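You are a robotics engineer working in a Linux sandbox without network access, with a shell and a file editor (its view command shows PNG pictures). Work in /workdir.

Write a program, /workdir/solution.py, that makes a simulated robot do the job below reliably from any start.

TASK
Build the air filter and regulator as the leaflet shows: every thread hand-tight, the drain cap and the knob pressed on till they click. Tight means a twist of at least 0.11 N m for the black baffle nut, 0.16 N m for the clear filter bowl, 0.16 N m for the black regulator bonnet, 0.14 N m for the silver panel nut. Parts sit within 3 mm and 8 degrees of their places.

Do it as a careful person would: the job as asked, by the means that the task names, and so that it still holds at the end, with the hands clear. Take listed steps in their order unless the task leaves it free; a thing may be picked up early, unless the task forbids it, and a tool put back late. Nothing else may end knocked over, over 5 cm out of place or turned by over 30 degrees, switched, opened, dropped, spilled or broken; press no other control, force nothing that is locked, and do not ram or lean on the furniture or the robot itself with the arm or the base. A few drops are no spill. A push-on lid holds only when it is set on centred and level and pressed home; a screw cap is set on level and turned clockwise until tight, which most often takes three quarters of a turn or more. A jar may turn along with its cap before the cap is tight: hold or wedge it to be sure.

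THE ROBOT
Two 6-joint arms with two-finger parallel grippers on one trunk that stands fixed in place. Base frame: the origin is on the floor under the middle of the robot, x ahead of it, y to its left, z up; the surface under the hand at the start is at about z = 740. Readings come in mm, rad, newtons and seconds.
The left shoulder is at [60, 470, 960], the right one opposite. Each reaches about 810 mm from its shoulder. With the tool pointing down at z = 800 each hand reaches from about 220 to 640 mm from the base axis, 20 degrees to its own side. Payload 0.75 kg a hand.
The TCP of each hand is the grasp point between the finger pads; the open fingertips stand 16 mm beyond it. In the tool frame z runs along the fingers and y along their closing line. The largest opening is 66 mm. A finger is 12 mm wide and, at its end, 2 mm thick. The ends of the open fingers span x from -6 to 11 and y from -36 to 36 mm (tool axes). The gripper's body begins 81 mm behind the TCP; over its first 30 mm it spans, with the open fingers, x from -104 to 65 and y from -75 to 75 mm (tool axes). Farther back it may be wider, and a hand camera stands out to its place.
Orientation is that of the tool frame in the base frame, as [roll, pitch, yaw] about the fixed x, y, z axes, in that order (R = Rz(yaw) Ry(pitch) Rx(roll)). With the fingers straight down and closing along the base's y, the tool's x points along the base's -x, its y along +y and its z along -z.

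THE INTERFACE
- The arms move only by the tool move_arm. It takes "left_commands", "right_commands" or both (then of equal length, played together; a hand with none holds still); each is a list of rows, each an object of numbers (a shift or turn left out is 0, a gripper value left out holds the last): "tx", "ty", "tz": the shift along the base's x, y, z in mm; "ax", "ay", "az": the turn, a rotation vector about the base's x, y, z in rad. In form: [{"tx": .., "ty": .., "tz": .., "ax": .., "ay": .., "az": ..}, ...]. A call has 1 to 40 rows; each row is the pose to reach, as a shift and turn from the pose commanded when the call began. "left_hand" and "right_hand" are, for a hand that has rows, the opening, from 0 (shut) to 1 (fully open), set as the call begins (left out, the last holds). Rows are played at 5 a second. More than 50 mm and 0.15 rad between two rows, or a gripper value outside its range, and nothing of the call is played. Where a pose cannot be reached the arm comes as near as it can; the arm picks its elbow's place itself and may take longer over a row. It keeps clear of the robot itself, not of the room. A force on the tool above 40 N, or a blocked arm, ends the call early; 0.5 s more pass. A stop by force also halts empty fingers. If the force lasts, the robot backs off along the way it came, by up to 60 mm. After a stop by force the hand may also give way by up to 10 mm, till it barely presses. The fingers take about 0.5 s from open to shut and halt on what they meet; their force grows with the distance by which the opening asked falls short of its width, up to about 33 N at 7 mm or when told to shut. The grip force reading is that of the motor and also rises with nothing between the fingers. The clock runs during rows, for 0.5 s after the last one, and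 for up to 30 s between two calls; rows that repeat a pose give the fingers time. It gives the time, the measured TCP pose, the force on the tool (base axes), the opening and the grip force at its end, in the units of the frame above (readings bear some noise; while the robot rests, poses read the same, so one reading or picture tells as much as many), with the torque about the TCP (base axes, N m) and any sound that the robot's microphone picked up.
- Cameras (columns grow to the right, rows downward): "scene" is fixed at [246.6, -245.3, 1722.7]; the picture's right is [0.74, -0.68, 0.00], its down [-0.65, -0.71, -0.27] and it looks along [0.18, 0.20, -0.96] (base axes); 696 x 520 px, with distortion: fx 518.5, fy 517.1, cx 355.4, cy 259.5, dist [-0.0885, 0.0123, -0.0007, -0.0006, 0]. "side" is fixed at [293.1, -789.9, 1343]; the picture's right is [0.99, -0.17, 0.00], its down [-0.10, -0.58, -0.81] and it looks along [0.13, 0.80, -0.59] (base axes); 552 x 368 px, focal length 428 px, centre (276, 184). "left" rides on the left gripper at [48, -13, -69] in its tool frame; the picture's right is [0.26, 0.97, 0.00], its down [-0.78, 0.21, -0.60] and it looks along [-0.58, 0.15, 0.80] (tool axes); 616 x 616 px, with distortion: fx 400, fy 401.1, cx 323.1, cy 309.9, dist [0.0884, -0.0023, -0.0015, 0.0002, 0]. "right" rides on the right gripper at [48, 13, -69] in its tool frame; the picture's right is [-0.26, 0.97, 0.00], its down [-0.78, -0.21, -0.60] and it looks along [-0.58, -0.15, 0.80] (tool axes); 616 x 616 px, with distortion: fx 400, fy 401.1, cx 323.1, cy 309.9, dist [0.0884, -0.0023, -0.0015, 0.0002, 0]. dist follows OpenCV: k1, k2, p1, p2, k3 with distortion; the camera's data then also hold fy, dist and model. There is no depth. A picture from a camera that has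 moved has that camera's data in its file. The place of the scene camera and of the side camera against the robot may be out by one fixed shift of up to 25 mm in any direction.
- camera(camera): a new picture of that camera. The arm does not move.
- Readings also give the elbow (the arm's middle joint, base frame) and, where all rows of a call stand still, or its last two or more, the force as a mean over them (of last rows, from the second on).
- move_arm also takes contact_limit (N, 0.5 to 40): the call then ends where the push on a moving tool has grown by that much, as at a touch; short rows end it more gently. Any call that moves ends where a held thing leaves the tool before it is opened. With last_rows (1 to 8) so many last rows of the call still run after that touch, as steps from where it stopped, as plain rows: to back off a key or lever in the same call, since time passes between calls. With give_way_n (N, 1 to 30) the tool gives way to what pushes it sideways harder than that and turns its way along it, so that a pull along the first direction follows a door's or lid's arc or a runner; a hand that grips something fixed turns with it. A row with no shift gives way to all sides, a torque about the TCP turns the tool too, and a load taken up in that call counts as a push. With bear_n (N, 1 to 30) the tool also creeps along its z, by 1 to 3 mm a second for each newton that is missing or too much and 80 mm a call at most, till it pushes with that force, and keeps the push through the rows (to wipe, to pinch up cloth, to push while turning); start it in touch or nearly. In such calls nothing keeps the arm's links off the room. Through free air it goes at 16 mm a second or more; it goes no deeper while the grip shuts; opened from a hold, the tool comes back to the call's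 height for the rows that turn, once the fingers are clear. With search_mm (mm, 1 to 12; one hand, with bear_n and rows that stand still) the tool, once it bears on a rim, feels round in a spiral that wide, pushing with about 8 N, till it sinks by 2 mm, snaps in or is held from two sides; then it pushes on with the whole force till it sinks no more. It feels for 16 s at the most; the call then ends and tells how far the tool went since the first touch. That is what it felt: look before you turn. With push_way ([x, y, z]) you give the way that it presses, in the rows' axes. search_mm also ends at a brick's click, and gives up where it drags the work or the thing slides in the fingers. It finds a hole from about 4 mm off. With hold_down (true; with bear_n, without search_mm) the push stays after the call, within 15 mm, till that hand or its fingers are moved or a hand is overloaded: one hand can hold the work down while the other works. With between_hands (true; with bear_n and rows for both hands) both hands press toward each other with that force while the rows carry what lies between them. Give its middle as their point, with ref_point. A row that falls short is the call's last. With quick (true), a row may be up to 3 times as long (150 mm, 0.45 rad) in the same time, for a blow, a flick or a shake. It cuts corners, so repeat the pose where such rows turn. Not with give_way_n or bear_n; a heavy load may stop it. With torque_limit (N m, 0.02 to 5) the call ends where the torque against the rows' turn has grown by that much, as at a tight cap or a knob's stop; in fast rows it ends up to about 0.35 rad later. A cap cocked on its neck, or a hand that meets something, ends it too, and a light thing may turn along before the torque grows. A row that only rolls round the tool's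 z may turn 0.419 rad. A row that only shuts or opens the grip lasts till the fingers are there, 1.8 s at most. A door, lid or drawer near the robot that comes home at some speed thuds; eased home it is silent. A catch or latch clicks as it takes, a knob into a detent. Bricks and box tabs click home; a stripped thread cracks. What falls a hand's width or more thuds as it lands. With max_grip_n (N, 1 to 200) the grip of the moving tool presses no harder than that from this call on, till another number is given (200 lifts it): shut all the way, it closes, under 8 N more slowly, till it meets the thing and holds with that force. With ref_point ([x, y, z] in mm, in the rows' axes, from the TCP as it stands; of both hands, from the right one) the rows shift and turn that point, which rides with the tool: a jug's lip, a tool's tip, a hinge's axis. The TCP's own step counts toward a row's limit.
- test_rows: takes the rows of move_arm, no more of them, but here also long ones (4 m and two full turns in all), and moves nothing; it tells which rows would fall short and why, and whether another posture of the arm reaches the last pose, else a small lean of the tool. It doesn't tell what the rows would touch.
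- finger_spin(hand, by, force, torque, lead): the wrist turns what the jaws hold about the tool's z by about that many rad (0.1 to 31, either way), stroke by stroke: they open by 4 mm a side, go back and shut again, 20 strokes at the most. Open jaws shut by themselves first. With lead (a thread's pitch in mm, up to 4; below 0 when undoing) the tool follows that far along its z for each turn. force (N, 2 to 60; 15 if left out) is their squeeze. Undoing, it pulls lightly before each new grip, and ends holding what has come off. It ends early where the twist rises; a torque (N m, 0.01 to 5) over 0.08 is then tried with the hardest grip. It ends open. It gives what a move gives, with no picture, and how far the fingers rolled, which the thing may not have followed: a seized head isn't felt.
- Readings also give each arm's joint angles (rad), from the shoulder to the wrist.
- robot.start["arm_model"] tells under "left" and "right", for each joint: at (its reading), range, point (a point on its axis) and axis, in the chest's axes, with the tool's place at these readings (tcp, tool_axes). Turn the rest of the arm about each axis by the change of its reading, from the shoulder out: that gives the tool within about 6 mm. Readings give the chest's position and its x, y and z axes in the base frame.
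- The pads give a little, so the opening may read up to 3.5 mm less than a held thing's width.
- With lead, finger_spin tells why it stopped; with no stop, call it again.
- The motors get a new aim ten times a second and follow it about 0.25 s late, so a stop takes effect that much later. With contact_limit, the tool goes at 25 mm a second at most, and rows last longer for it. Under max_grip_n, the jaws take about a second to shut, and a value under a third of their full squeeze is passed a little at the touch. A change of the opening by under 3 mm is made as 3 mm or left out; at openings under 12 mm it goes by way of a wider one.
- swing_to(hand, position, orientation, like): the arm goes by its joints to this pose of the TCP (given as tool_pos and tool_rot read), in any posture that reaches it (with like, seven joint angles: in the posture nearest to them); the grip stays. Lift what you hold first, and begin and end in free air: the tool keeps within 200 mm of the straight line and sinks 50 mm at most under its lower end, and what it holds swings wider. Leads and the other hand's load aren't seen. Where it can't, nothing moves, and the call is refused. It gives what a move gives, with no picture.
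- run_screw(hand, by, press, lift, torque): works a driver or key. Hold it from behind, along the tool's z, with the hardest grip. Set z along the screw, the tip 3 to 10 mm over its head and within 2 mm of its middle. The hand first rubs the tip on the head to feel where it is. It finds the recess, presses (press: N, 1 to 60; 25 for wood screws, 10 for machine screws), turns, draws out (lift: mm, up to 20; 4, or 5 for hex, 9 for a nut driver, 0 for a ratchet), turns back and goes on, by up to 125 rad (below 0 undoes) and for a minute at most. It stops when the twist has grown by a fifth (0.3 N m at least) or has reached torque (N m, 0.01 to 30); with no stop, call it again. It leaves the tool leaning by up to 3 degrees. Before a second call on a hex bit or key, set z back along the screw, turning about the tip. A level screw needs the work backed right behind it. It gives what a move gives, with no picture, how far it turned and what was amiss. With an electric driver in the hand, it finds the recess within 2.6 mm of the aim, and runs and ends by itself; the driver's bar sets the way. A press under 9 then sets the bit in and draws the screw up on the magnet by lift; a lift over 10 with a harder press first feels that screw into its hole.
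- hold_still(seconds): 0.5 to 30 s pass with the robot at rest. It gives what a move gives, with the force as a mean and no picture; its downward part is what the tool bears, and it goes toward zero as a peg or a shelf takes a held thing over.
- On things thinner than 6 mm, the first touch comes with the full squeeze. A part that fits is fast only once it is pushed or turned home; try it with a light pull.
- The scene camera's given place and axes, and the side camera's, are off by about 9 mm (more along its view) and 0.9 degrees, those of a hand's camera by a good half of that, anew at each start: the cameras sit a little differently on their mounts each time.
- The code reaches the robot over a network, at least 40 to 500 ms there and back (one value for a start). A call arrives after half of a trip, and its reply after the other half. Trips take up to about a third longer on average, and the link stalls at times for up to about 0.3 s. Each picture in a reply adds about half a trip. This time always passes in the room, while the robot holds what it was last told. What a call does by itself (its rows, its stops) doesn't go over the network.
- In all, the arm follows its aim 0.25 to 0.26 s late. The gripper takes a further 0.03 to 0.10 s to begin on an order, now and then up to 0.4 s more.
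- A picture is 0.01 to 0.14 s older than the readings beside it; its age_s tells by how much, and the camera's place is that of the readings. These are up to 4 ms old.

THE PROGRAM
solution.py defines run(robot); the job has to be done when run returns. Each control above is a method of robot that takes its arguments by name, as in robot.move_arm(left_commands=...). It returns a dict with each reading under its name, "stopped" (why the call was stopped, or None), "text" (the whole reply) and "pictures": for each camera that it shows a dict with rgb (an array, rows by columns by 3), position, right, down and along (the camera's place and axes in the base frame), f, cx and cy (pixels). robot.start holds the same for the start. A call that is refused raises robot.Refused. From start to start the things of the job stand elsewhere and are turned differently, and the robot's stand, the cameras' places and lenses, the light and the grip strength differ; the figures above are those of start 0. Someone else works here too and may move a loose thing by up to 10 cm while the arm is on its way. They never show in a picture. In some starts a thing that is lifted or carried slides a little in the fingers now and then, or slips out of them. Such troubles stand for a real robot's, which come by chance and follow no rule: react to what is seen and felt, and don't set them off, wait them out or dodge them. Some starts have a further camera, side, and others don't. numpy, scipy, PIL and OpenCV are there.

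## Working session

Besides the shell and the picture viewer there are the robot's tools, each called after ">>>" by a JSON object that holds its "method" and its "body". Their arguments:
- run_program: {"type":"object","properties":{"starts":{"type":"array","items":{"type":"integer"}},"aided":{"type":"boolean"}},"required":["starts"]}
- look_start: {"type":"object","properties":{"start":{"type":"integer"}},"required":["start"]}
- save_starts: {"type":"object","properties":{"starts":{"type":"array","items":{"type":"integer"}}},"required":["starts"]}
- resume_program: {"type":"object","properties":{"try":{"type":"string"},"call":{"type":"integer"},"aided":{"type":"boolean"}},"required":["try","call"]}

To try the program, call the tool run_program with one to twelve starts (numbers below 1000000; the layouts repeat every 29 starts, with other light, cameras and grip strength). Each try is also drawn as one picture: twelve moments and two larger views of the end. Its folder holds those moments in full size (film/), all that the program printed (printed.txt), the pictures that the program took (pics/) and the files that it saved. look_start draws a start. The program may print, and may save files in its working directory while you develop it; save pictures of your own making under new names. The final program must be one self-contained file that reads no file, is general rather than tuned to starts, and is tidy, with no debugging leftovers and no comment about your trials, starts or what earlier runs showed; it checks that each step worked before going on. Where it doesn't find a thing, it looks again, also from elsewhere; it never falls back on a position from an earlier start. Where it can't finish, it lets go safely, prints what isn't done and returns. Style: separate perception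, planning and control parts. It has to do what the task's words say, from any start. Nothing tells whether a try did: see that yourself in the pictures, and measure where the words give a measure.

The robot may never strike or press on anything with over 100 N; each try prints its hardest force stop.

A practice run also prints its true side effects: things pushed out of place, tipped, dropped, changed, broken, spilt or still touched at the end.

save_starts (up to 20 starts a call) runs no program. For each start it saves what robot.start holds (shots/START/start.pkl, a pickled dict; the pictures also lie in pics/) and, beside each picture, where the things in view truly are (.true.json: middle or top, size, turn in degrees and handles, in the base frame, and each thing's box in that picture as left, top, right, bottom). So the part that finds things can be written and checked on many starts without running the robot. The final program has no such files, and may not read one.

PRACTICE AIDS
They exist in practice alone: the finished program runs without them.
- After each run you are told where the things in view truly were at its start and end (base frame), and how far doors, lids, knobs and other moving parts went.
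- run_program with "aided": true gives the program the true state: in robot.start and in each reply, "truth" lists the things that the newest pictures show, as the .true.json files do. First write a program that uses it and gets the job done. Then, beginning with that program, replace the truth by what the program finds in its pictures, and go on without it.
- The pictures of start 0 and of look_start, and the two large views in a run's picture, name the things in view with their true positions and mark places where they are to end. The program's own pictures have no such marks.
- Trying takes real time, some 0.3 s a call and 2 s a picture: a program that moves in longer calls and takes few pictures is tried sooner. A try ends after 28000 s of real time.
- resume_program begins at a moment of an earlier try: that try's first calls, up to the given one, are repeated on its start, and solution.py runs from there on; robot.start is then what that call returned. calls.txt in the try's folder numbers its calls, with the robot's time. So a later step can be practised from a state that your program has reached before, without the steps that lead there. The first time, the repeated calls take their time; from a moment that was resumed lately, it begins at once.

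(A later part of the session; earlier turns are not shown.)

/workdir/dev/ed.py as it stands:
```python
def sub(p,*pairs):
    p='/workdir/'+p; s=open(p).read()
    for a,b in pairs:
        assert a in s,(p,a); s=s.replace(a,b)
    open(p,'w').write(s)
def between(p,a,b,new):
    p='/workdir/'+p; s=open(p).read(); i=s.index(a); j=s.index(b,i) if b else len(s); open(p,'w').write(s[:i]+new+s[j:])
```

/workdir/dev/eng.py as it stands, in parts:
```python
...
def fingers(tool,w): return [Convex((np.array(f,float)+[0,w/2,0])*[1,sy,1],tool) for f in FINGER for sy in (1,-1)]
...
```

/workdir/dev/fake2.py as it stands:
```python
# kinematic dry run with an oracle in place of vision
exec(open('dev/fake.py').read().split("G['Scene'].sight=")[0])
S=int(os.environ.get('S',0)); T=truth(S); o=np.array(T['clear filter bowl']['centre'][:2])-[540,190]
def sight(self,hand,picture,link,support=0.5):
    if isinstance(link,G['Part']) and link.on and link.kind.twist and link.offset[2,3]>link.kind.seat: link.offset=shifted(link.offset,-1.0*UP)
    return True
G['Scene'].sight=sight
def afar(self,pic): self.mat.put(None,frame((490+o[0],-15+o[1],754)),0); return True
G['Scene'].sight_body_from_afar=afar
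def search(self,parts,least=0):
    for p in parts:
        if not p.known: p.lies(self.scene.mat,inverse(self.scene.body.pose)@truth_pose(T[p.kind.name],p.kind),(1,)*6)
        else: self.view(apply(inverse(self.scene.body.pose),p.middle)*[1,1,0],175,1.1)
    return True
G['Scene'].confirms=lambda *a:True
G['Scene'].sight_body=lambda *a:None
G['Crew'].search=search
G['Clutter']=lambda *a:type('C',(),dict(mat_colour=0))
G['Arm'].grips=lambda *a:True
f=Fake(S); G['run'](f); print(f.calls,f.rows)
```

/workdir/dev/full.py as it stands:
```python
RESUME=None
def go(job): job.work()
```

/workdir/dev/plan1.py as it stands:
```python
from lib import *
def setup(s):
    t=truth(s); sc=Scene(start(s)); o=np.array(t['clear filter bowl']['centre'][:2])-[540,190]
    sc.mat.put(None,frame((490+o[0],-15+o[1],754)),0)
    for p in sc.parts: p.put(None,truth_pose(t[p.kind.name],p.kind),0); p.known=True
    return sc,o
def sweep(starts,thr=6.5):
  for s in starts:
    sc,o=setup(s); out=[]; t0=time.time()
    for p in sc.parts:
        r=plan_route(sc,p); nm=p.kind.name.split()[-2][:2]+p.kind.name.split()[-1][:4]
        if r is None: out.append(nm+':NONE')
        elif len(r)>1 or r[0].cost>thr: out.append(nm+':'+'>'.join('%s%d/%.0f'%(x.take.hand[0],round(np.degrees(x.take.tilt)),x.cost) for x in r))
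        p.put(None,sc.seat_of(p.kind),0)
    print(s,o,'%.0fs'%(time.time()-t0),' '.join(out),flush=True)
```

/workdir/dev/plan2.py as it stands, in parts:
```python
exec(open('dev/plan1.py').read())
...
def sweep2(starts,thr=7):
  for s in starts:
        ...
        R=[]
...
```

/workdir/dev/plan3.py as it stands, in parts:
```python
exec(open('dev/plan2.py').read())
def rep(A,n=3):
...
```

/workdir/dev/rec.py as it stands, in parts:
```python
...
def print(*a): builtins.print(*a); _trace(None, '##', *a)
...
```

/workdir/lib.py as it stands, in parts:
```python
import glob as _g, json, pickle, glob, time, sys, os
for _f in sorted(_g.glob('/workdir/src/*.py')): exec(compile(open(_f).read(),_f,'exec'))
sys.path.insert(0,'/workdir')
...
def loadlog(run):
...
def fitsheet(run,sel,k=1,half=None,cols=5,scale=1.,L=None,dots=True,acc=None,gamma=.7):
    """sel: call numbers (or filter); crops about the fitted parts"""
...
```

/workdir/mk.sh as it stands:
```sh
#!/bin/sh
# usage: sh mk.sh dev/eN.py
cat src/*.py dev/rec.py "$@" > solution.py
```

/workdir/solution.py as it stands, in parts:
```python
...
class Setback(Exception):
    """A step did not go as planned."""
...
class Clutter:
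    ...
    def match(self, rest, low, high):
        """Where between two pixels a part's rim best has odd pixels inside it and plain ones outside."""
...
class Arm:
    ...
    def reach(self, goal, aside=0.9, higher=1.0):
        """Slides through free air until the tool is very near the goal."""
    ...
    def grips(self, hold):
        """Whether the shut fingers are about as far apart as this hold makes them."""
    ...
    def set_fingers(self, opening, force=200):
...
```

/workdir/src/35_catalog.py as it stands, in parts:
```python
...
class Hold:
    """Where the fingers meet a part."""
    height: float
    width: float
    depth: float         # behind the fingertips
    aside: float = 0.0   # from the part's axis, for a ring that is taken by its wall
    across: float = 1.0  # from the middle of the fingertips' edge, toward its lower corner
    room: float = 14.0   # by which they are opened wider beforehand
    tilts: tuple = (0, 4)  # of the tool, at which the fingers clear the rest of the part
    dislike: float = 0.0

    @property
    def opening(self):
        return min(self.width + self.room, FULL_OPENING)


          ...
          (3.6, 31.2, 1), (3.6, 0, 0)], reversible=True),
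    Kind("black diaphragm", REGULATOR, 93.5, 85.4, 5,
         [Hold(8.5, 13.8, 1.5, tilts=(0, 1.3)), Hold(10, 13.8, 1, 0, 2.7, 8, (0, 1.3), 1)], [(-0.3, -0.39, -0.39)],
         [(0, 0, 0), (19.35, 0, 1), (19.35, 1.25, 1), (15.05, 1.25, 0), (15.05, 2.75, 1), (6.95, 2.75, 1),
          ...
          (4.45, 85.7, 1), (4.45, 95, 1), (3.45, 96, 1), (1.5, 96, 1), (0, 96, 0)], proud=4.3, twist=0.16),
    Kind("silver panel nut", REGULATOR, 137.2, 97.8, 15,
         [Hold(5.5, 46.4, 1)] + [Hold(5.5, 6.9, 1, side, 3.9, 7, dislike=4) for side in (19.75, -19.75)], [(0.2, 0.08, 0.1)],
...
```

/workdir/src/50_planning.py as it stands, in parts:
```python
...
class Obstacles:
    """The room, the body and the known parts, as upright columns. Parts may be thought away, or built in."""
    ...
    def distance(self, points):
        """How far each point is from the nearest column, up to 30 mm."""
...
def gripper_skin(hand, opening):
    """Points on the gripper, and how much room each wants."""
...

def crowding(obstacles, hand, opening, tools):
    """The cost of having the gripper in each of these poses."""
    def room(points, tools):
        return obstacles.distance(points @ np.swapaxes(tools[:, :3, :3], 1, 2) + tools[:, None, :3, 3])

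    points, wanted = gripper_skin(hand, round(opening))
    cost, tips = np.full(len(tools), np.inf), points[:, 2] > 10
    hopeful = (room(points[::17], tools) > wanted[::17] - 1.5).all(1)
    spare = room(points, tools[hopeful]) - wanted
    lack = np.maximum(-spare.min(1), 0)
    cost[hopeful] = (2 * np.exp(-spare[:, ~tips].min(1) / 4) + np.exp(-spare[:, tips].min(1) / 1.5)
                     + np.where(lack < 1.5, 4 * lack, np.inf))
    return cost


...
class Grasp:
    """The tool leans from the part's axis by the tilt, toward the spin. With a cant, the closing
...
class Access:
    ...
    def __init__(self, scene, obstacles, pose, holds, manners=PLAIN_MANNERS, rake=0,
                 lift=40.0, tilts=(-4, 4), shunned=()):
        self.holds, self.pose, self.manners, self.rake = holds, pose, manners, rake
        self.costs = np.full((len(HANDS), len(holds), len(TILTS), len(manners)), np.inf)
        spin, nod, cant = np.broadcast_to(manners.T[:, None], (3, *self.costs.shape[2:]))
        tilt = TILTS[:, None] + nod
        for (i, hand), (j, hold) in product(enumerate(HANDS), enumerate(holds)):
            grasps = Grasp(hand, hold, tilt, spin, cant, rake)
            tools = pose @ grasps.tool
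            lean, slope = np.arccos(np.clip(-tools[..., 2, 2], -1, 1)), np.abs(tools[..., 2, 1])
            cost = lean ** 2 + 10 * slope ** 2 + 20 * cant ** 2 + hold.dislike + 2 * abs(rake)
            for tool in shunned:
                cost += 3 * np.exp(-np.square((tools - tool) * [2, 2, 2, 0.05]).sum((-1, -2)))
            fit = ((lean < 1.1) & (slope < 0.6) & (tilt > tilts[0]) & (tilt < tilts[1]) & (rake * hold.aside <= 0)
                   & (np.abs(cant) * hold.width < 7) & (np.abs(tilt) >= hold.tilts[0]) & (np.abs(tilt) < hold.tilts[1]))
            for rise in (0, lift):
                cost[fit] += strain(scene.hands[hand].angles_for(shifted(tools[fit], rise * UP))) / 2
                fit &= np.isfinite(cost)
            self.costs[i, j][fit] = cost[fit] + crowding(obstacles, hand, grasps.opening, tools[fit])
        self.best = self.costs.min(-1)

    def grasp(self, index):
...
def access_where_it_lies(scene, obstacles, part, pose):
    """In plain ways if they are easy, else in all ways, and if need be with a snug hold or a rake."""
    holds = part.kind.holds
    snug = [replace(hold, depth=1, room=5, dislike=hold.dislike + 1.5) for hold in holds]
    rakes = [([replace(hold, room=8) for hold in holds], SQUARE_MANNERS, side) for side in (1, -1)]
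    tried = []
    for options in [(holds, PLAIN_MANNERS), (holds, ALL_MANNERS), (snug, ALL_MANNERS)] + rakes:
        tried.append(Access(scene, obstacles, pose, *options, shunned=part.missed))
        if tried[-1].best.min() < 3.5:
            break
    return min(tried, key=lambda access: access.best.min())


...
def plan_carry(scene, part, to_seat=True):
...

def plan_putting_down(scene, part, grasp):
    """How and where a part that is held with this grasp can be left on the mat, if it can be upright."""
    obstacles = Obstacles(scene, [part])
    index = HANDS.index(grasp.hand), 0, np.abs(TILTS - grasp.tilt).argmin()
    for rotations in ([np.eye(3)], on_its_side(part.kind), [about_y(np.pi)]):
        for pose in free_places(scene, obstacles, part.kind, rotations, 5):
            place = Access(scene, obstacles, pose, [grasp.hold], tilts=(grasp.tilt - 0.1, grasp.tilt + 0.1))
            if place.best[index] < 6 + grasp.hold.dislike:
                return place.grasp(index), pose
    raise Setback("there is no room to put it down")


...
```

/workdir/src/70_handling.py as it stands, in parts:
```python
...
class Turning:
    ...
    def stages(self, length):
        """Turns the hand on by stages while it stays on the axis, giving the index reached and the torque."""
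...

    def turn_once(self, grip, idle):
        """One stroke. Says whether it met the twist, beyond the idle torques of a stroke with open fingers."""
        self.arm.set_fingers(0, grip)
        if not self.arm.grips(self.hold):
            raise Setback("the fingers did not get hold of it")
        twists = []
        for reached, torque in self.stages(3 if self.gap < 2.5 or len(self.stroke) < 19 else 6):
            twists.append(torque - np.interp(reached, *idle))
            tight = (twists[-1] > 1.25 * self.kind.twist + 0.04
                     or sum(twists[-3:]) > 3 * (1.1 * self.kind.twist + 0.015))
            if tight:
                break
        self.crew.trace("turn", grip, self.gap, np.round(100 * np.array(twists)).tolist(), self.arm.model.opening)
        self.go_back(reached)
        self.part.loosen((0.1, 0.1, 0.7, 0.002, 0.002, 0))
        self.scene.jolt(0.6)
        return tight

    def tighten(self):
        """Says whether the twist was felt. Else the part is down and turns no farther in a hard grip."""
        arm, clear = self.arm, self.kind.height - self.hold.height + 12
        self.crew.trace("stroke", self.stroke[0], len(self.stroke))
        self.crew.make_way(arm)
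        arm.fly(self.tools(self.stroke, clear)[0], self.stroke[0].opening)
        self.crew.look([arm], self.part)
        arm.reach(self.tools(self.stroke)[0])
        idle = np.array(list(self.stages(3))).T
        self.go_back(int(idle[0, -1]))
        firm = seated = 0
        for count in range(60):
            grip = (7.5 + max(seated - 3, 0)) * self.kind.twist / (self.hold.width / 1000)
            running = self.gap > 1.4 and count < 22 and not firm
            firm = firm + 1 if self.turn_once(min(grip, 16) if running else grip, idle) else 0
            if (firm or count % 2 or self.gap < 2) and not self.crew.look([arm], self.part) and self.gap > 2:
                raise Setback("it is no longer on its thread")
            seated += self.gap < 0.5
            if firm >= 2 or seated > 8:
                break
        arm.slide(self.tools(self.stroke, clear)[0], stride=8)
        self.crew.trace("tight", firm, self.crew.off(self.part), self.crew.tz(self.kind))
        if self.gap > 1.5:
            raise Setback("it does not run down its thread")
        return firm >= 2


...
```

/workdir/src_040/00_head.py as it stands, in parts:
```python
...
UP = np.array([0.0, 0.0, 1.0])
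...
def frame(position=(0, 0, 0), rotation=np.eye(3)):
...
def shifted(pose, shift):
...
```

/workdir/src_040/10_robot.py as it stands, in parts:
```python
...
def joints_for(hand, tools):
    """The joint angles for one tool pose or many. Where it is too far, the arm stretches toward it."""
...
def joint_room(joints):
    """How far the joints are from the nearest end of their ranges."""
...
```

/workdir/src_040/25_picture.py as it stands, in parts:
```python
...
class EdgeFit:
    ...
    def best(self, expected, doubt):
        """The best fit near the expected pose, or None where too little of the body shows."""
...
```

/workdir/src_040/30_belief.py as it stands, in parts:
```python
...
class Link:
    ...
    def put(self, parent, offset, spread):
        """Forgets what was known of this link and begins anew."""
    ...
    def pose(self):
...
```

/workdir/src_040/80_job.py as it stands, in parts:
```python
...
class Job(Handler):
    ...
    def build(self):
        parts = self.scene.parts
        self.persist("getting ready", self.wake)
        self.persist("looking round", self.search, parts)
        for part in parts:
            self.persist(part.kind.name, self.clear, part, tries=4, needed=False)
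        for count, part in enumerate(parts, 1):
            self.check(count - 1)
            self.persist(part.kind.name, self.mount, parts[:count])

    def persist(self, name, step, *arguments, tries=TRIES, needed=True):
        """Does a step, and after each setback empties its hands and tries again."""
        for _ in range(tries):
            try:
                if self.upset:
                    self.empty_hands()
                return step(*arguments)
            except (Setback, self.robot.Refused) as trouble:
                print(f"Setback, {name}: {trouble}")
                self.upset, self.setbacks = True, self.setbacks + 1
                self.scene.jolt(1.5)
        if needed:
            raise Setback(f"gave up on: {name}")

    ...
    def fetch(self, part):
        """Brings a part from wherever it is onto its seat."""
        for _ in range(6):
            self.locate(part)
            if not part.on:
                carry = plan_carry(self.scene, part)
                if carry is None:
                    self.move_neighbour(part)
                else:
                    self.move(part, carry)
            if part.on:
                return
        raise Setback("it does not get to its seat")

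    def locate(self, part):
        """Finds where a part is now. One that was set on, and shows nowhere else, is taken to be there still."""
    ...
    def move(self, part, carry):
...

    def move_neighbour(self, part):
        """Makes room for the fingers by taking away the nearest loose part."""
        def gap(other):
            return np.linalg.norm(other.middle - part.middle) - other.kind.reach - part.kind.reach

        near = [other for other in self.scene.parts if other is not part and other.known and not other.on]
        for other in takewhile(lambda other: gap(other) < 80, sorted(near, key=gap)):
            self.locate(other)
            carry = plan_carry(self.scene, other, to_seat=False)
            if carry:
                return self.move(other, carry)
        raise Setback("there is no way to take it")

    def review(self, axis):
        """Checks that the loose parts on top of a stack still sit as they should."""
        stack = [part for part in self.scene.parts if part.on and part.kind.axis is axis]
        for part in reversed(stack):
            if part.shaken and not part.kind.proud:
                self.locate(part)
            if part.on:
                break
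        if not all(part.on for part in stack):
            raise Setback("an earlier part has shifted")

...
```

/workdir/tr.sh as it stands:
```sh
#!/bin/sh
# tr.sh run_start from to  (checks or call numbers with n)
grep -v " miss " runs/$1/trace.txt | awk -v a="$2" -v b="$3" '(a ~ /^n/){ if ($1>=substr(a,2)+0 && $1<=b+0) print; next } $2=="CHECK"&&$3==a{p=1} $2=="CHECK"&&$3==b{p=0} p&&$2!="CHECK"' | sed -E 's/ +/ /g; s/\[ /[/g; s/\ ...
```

```bash
cd /workdir && cat > /tmp/a.py <<'E'
exec(open('dev/plan2.py').read())
np.set_printoptions(suppress=True, linewidth=200, precision=2)
for s,name in ((16,'black diaphragm'),(5,'silver panel nut')):
    sc,o=setup(s); p=[p for p in sc.parts if p.kind.name==name][0]
    p.put(None,frame(p.pose[:3,3]),0)
    ob=Obstacles(sc,[p]); pts,wanted=gripper_skin('right',66)
    R=[]
    for hold in p.kind.holds[1:]:
      hold=replace(hold,room=8)
      for rake in (1,-1):
        if rake*hold.aside>0: continue
        for cant in (-12,-6,0,6,12):
          tilt,spin=(g.ravel() for g in np.meshgrid(np.radians(np.arange(-60,61,2.5)),np.radians(np.arange(0,360,5))))
          tools=p.pose@Grasp('right',hold,tilt,spin,np.full(len(tilt),np.radians(cant)),rake).tool
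          q=joints_for('right',tools); ok=(joint_room(q)>0)&(joint_room(joints_for('right',shifted(tools,40*UP)))>0)
          T=tools[ok]
          sp=ob.distance(pts@np.swapaxes(T[:,:3,:3],1,2)+T[:,None,:3,3])-wanted
          body=pts[:,2]<-20
          i=sp[:,body].min(1).argmax()
          print(s,hold.aside,rake,cant,'tilt %.0f spin %.0f'%tuple(np.degrees([tilt[ok][i],spin[ok][i]])),'spare %.1f tips %.1f'%(sp[i,body].min(),sp[i,~body].min()),pts[body][sp[i,body].argmin()],q[ok][i])
E
time python3 - < /tmp/a.py
```

```text
16 0 1 -12 tilt -30 spin 195 spare -0.6 tips 1.5 [-100.   23. -100.] [ 0.61  1.18  0.63 -0.    0.76 -2.74]
16 0 1 -6 tilt -32 spin 200 spare -3.7 tips 7.2 [-100.   23. -100.] [ 0.63  1.18  0.64 -0.09  0.75 -2.78]
16 0 1 0 tilt -38 spin 190 spare -7.3 tips 7.9 [-27.71 -40.33 -51.77] [ 0.7   1.18  0.68 -0.47  0.75 -2.35]
16 0 1 6 tilt -35 spin 210 spare -19.2 tips 4.3 [-100.   23. -100.] [ 0.66  1.19  0.64 -0.25  0.72 -2.91]
16 0 1 12 tilt 40 spin 45 spare -21.4 tips 0.5 [ 54.  24. -69.] [ 0.58  1.16  0.74  0.51  0.63 -0.45]
16 0 -1 -12 tilt -40 spin 190 spare -17.4 tips 0.7 [-30.    45.17 -58.  ] [ 0.73  1.19  0.69 -0.37  0.59 -2.28]
16 0 -1 -6 tilt -40 spin 195 spare -11.7 tips 4.2 [-30.  41. -58.] [ 0.73  1.2   0.65 -0.38  0.64 -2.41]
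16 0 -1 0 tilt 35 spin 30 spare -6.6 tips 7.7 [ 26.38  58.79 -44.71] [ 0.62  1.2   0.62 -0.09  0.72  0.15]
16 0 -1 6 tilt 35 spin 30 spare -2.8 tips 11.2 [  24.     56.25 -103.  ] [0.59 1.19 0.64 0.07 0.7  0.06]
16 0 -1 12 tilt 32 spin 25 spare 1.5 tips 8.6 [ 55.25  24.   -70.5 ] [0.58 1.2  0.6  0.15 0.75 0.12]
5 19.75 -1 -12 tilt -48 spin 235 spare -18.9 tips -46.1 [-17.42 -37.33 -23.72] [0.62 1.17 0.82 0.84 0.54 2.29]
5 19.75 -1 -6 tilt -42 spin 240 spare -19.1 tips -42.5 [-17.42 -37.33 -23.72] [0.62 1.19 0.72 0.61 0.65 2.38]
5 19.75 -1 0 tilt 45 spin 40 spare -6.3 tips 4.2 [ 24.67  59.   -63.33] [ 0.58  1.19  0.72  0.18  0.45 -0.25]
5 19.75 -1 6 tilt 48 spin 40 spare -7.6 tips 7.6 [ 24.  75. -75.] [ 0.56  1.18  0.77  0.45  0.41 -0.44]
5 19.75 -1 12 tilt 48 spin 40 spare -0.6 tips 8.9 [ 24.  75. -75.] [ 0.53  1.2   0.74  0.62  0.47 -0.53]
5 -19.75 1 -12 tilt -30 spin 185 spare 5.2 tips -2.8 [-27.71 -40.33 -51.77] [ 0.65  1.2   0.6  -0.16  0.79 -2.44]
5 -19.75 1 -6 tilt -35 spin 195 spare -2.2 tips 6.1 [-27.71 -45.33 -51.77] [ 0.65  1.2   0.64 -0.21  0.71 -2.6 ]
5 -19.75 1 0 tilt -42 spin 185 spare -10.2 tips 4.4 [-22.  -12.5 -75. ] [ 0.74  1.19  0.71 -0.67  0.73 -2.09]
5 -19.75 1 6 tilt -42 spin 195 spare -21.3 tips 0.7 [-27.71 -45.33 -51.77] [ 0.72  1.2   0.7  -0.63  0.68 -2.34]
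5 -19.75 1 12 tilt -42 spin 205 spare -26.5 tips -2.8 [-27.71 -45.33 -51.77] [ 0.71  1.2   0.7  -0.6   0.62 -2.57]
real	0m5.541s
user	0m5.130s
sys	0m0.138s
```

```bash
cd /workdir && cp src_040/*.py src/ && cat > /tmp/e.py <<'E'
exec(open('dev/ed.py').read())
sub('src/35_catalog.py',
('''    dislike: float = 0.0
''','''    dislike: float = 0.0
    berth: float = 3.5   # the least room round the gripper's body
'''),
('''         [Hold(8.5, 13.8, 1.5, tilts=(0, 1.3)), Hold(10, 13.8, 1, 0, 2.7, 8, (0, 1.3), 1)], [(-0.3''','''         [Hold(8.5, 13.8, 1.5, tilts=(0, 1.3))], [(-0.3'''))
sub('src/50_planning.py',
('def crowding(obstacles, hand, opening, tools):','def crowding(obstacles, grasps, tools):'),
('''gripper_skin(hand, round(opening))
    cost, tips = np.full(len(tools), np.inf), points[:, 2] > 10
    hopeful = (room(points[::17], tools) > wanted[::17] - 1.5).all(1)
    spare = room(points, tools[hopeful]) - wanted
    lack = np.maximum(-spare.min(1), 0)
    cost[hopeful] = (2 * np.exp(-spare[:, ~tips].min(1) / 4) + np.exp(-spare[:, tips].min(1) / 1.5)
                     + np.where(lack < 1.5, 4 * lack, np.inf))
''','''gripper_skin(grasps.hand, round(grasps.opening))
    least = np.minimum(wanted - 1.5, grasps.hold.berth)
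    cost, tips = np.full(len(tools), np.inf), points[:, 2] > 10
    hopeful = (room(points[::17], tools) > least[::17]).all(1)
    spare = room(points, tools[hopeful]) - wanted
    lack = np.where((spare > least - wanted).all(1), np.maximum(-spare.min(1), 0), np.inf)
    cost[hopeful] = 2 * np.exp(-spare[:, ~tips].min(1) / 4) + np.exp(-spare[:, tips].min(1) / 1.5) + 4 * lack
'''),
('crowding(obstacles, hand, grasps.opening, tools[fit])','crowding(obstacles, grasps, tools[fit])'),
('dislike=hold.dislike + 1.5) for','dislike=hold.dislike + 1.5, berth=0) for'))
E
python3 - < /tmp/e.py; grep -n "crowding" src/*.py; cat > /tmp/a.py <<'E'
exec(open('dev/plan2.py').read())
np.set_printoptions(suppress=True, linewidth=200, precision=1)
for s,name in ((16,'black diaphragm'),(5,'silver panel nut')):
    sc,o=setup(s); p=[p for p in sc.parts if p.kind.name==name][0]
    ob=Obstacles(sc,[p])
    P0=p.pose.copy()
    for dx in (-6,0,6):
        row=[]
        for dy in (-15,-6,0,6,12,18,30):
            pose=shifted(P0,[dx,dy,0])
            a=access_where_it_lies(sc,ob,p,pose)
            i=np.unravel_index(a.best.argmin(),a.best.shape); g=a.grasp(i)
            row.append('%4.1f %s%3.0f c%3.0f r%d h%d'%(a.best.min(),g.hand[0],*np.degrees([g.tilt,g.cant]),g.hold.room,i[1]))
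        print(dx,' | '.join(row))
E
time python3 - < /tmp/a.py
```

```text
src/50_planning.py:46:def crowding(obstacles, grasps, tools):
src/50_planning.py:133:            self.costs[i, j][fit] = cost[fit] + crowding(obstacles, grasps, tools[fit])
-6  8.1 r-20 c-24 r5 h0 | 10.0 r-25 c-24 r5 h0 | 13.8 r-27 c-24 r5 h0 |  inf l-180 c  0 r14 h0 |  inf l-180 c  0 r14 h0 |  inf l-180 c  0 r14 h0 |  inf l-180 c  0 r14 h0
0  7.1 r-38 c 12 r5 h0 |  9.1 r-27 c-24 r5 h0 | 10.7 r-30 c-24 r5 h0 | 27.7 r-30 c-24 r5 h0 | 31.8 r-32 c-24 r5 h0 |  inf l-180 c  0 r14 h0 |  inf l-180 c  0 r14 h0
6  7.6 r-27 c-24 r5 h0 |  8.3 r-27 c-24 r5 h0 |  9.7 r-30 c-24 r5 h0 | 24.7 r-32 c-24 r5 h0 |  inf l-180 c  0 r14 h0 |  inf l-180 c  0 r14 h0 |  inf l-180 c  0 r14 h0
-6  8.5 r 42 c 12 r7 h1 | 12.4 r-30 c-24 r7 h2 | 12.4 r-30 c-24 r7 h2 | 19.9 r-27 c-36 r5 h2 | 19.7 r-27 c-36 r5 h2 | 21.5 l-30 c 36 r7 h1 | 15.2 l-30 c 24 r7 h1
0  9.0 r-32 c-12 r7 h2 | 10.8 r-30 c-24 r7 h2 | 16.4 r-40 c-24 r7 h2 | 17.6 r-25 c-36 r5 h2 | 30.0 r-25 c-36 r5 h2 | 18.6 l-30 c 36 r7 h1 | 11.7 l-32 c 24 r7 h1
6  8.7 r-42 c-12 r7 h2 | 10.7 r-45 c-24 r7 h2 | 16.7 r-20 c-36 r5 h2 | 21.4 r-22 c-36 r7 h2 | 37.3 l-32 c 36 r5 h1 | 21.6 l-30 c 36 r7 h1 | 11.6 l-35 c 24 r7 h1
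real	2m42.923s
user	2m20.647s
sys	0m19.466s
```

```bash
cd /workdir && cat > /tmp/e.py <<'E'
exec(open('dev/ed.py').read())
sub('src/50_planning.py',
('''def plan_putting_down(''','''def hindrances(scene, part, carry):
    """The loose parts round one that is hard to take, nearest first, if it would be much easier without them."""
    cost = carry.source.best.min() if carry else np.inf
    gaps = {other: np.linalg.norm(other.middle - part.middle) - other.kind.reach - part.kind.reach
            for other in scene.parts if other is not part and other.known and not other.on}
    near = sorted((other for other in gaps if gaps[other] < 80), key=gaps.get)
    if cost < 10 or not near:
        return []
    alone = access_where_it_lies(scene, Obstacles(scene, [part, *near]), part, part.pose)
    return near if alone.best.min() < cost - 5 else []


def plan_putting_down('''))
between('src/80_job.py','''    def move_neighbour(''','''    def review(''','''    def move_one_of(self, parts):
        """Takes the first of these parts that can be taken to an open place, and says whether there was one."""
        for part in parts:
            self.locate(part)
            carry = plan_carry(self.scene, part, to_seat=False)
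            if carry:
                self.move(part, carry)
                return True
        return False

''')
sub('src/80_job.py',
('''                if carry is None:
                    self.move_neighbour(part)
                else:
                    self.move(part, carry)
''','''                if self.move_one_of(hindrances(self.scene, part, carry)):
                    continue
                if carry is None:
                    raise Setback("there is no way to take it")
                self.move(part, carry)
'''),
('part, tries=4, needed=False','part, needed=False'),
('*arguments, tries=TRIES, needed=True','*arguments, needed=True'),
('range(tries)','range(self.TRIES)'))
between('src/70_handling.py','''    def turn_once(''','''        self.crew.trace("turn"''','''    def turn_once(self, grip, idle, wary):
        """One stroke. Says whether it met the twist, beyond the idle torques of a stroke with open fingers.
        A wary stroke is for a part that may be tight already: it ends before the fingers slip off."""
        self.arm.reach(self.tools(self.stroke, -0.5)[0], 2, 1.5)
        self.arm.set_fingers(0, grip)
        if not self.arm.grips(self.hold):
            raise Setback("the fingers did not get hold of it")
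        twists = []
        for reached, torque in self.stages(1 if wary else 3 if self.gap < 2.5 or len(self.stroke) < 19 else 6):
            twists.append(torque - np.interp(reached, *idle))
            tight = (twists[-1] > (2 if wary else 1.25) * self.kind.twist + 0.04
                     or sum(twists[-3:]) > 3 * (1.1 * self.kind.twist + 0.015))
            if tight:
                break
''')
sub('src/70_handling.py',
('''            firm = firm + 1 if self.turn_once(min(grip, 16) if running else grip, idle) else 0
''','''            wary = firm or not (count or running)
            firm = firm + 1 if self.turn_once(min(grip, 16) if running else grip, idle, wary) else 0
'''))
E
python3 - < /tmp/e.py
cat > strip.py <<'E'
import glob, re, ast, sys
src = ''.join(open(f).read() for f in sorted(glob.glob('/workdir/src/*.py')))
out = ''.join(l for l in src.splitlines(True) if not re.match(r'\s*(self\.|crew\.|self\.crew\.)(trace|check)\(.*\)\s*$', l))
assert 'trace(' not in out.replace('np.trace(', '') and '.tz(' not in out and '.off(' not in out
ast.parse(out)
open(sys.argv[1] if len(sys.argv) > 1 else '/workdir/solution.py', 'w').write(out)
print(len(out.splitlines()), 'lines; longest', max(map(len, out.splitlines())))
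E
python3 - /tmp/clean.py < strip.py; python3 -m pyflakes /tmp/clean.py; python3 -m pylint --version; awk 'length>120' /tmp/clean.py | wc -l; grep -n "Setback" runs/040_start24/trace.txt | cut -c1-150
```

```text
2514 lines; longest 126
13
210:576 ## Setback, steel spring button: it does not show between the fingers
python3.13: No module named pyflakes
python3.13: No module named pylint
```

```bash
cd /workdir && W=150 sh tr.sh 040_start24 n555 615; cat > /tmp/a.py <<'E'
exec(open('lib.py').read())
L=loadlog('040_start24')
fitsheet('040_start24',[d['n'] for d in L if d['f']=='camera' and 566<=d['n']<=578],k=2,half=90,cols=4,scale=.8,L=L)
E
python3 - < /tmp/a.py
```

```text
561 found spring button 0.29 e8
561 carry spring button True 2.4 right h11/w22/r14 t-15 s160 c0 [-200.4 -208.8 -12.1 -25.6 -3.5]
574 pick right h11/w22/r14 t-15 s190 c0 21.1
576 ## Setback, spring button: it does not show between the fingers
587 found spring button 0.52 e6
587 carry spring button True 1.7 right h11/w22/r14 t10 s30 c0 [-161.2 40.4 -2.4 -0. 0. ]
592 examined main spring True [-1.8 0.5 88.8 0.2 -0.4] TRUE [-7, 3, 89] y112 t0
604 pick right h11/w22/r14 t10 s50 c0 21.1
606 held 1 [0.1 -0.1 0.1 -0.1 0. 0. ]
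610 held 1 [0.1 -0. -0.3 -0.1 -0.3 0. ]
613 held 1 [0.1 -0. -0.2 -0.1 -0.2 0. ]
614 at [0. 0.] [-2.2 0.4 122.8 0.1 0.3] [-1.9 0.4 89. 0.2 0. ]
```

View /workdir/v/a.png

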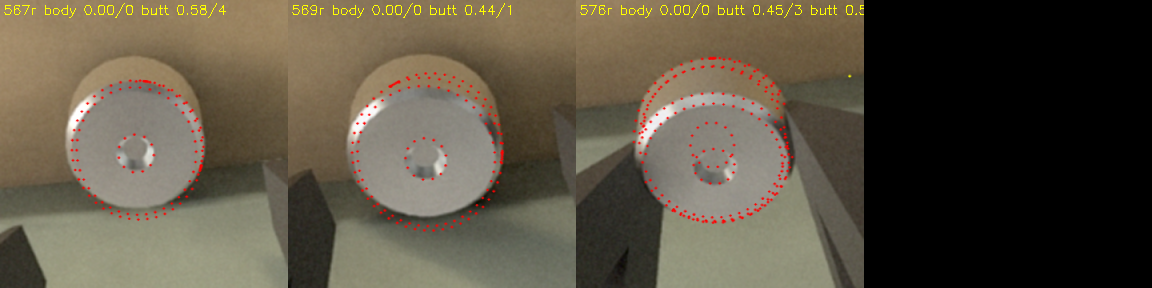

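```bash
cd /workdir && free -m; cat /sys/fs/cgroup/memory.max 2>/dev/null; df -h . | tail -1; sh mk.sh dev/full.py && time (S=27 python3 - < dev/fake2.py 2>&1 | tail -5 | cut -c1-200)
```

```text
               total        used        free      shared  buff/cache   available
Mem:            3984         366        3357          13         508        3618
Swap:              0           0           0
/dev/vda        252G  5.9G   76G   8% /
The clear filter bowl is down and turns no farther, but its twist could not be felt.
The silver panel nut is down and turns no farther, but its twist could not be felt.
All parts are home.
calls 1181 real 64 cpu 64 MB 188
879 5879
real	1m5.556s
user	1m4.642s
sys	0m0.613s
```

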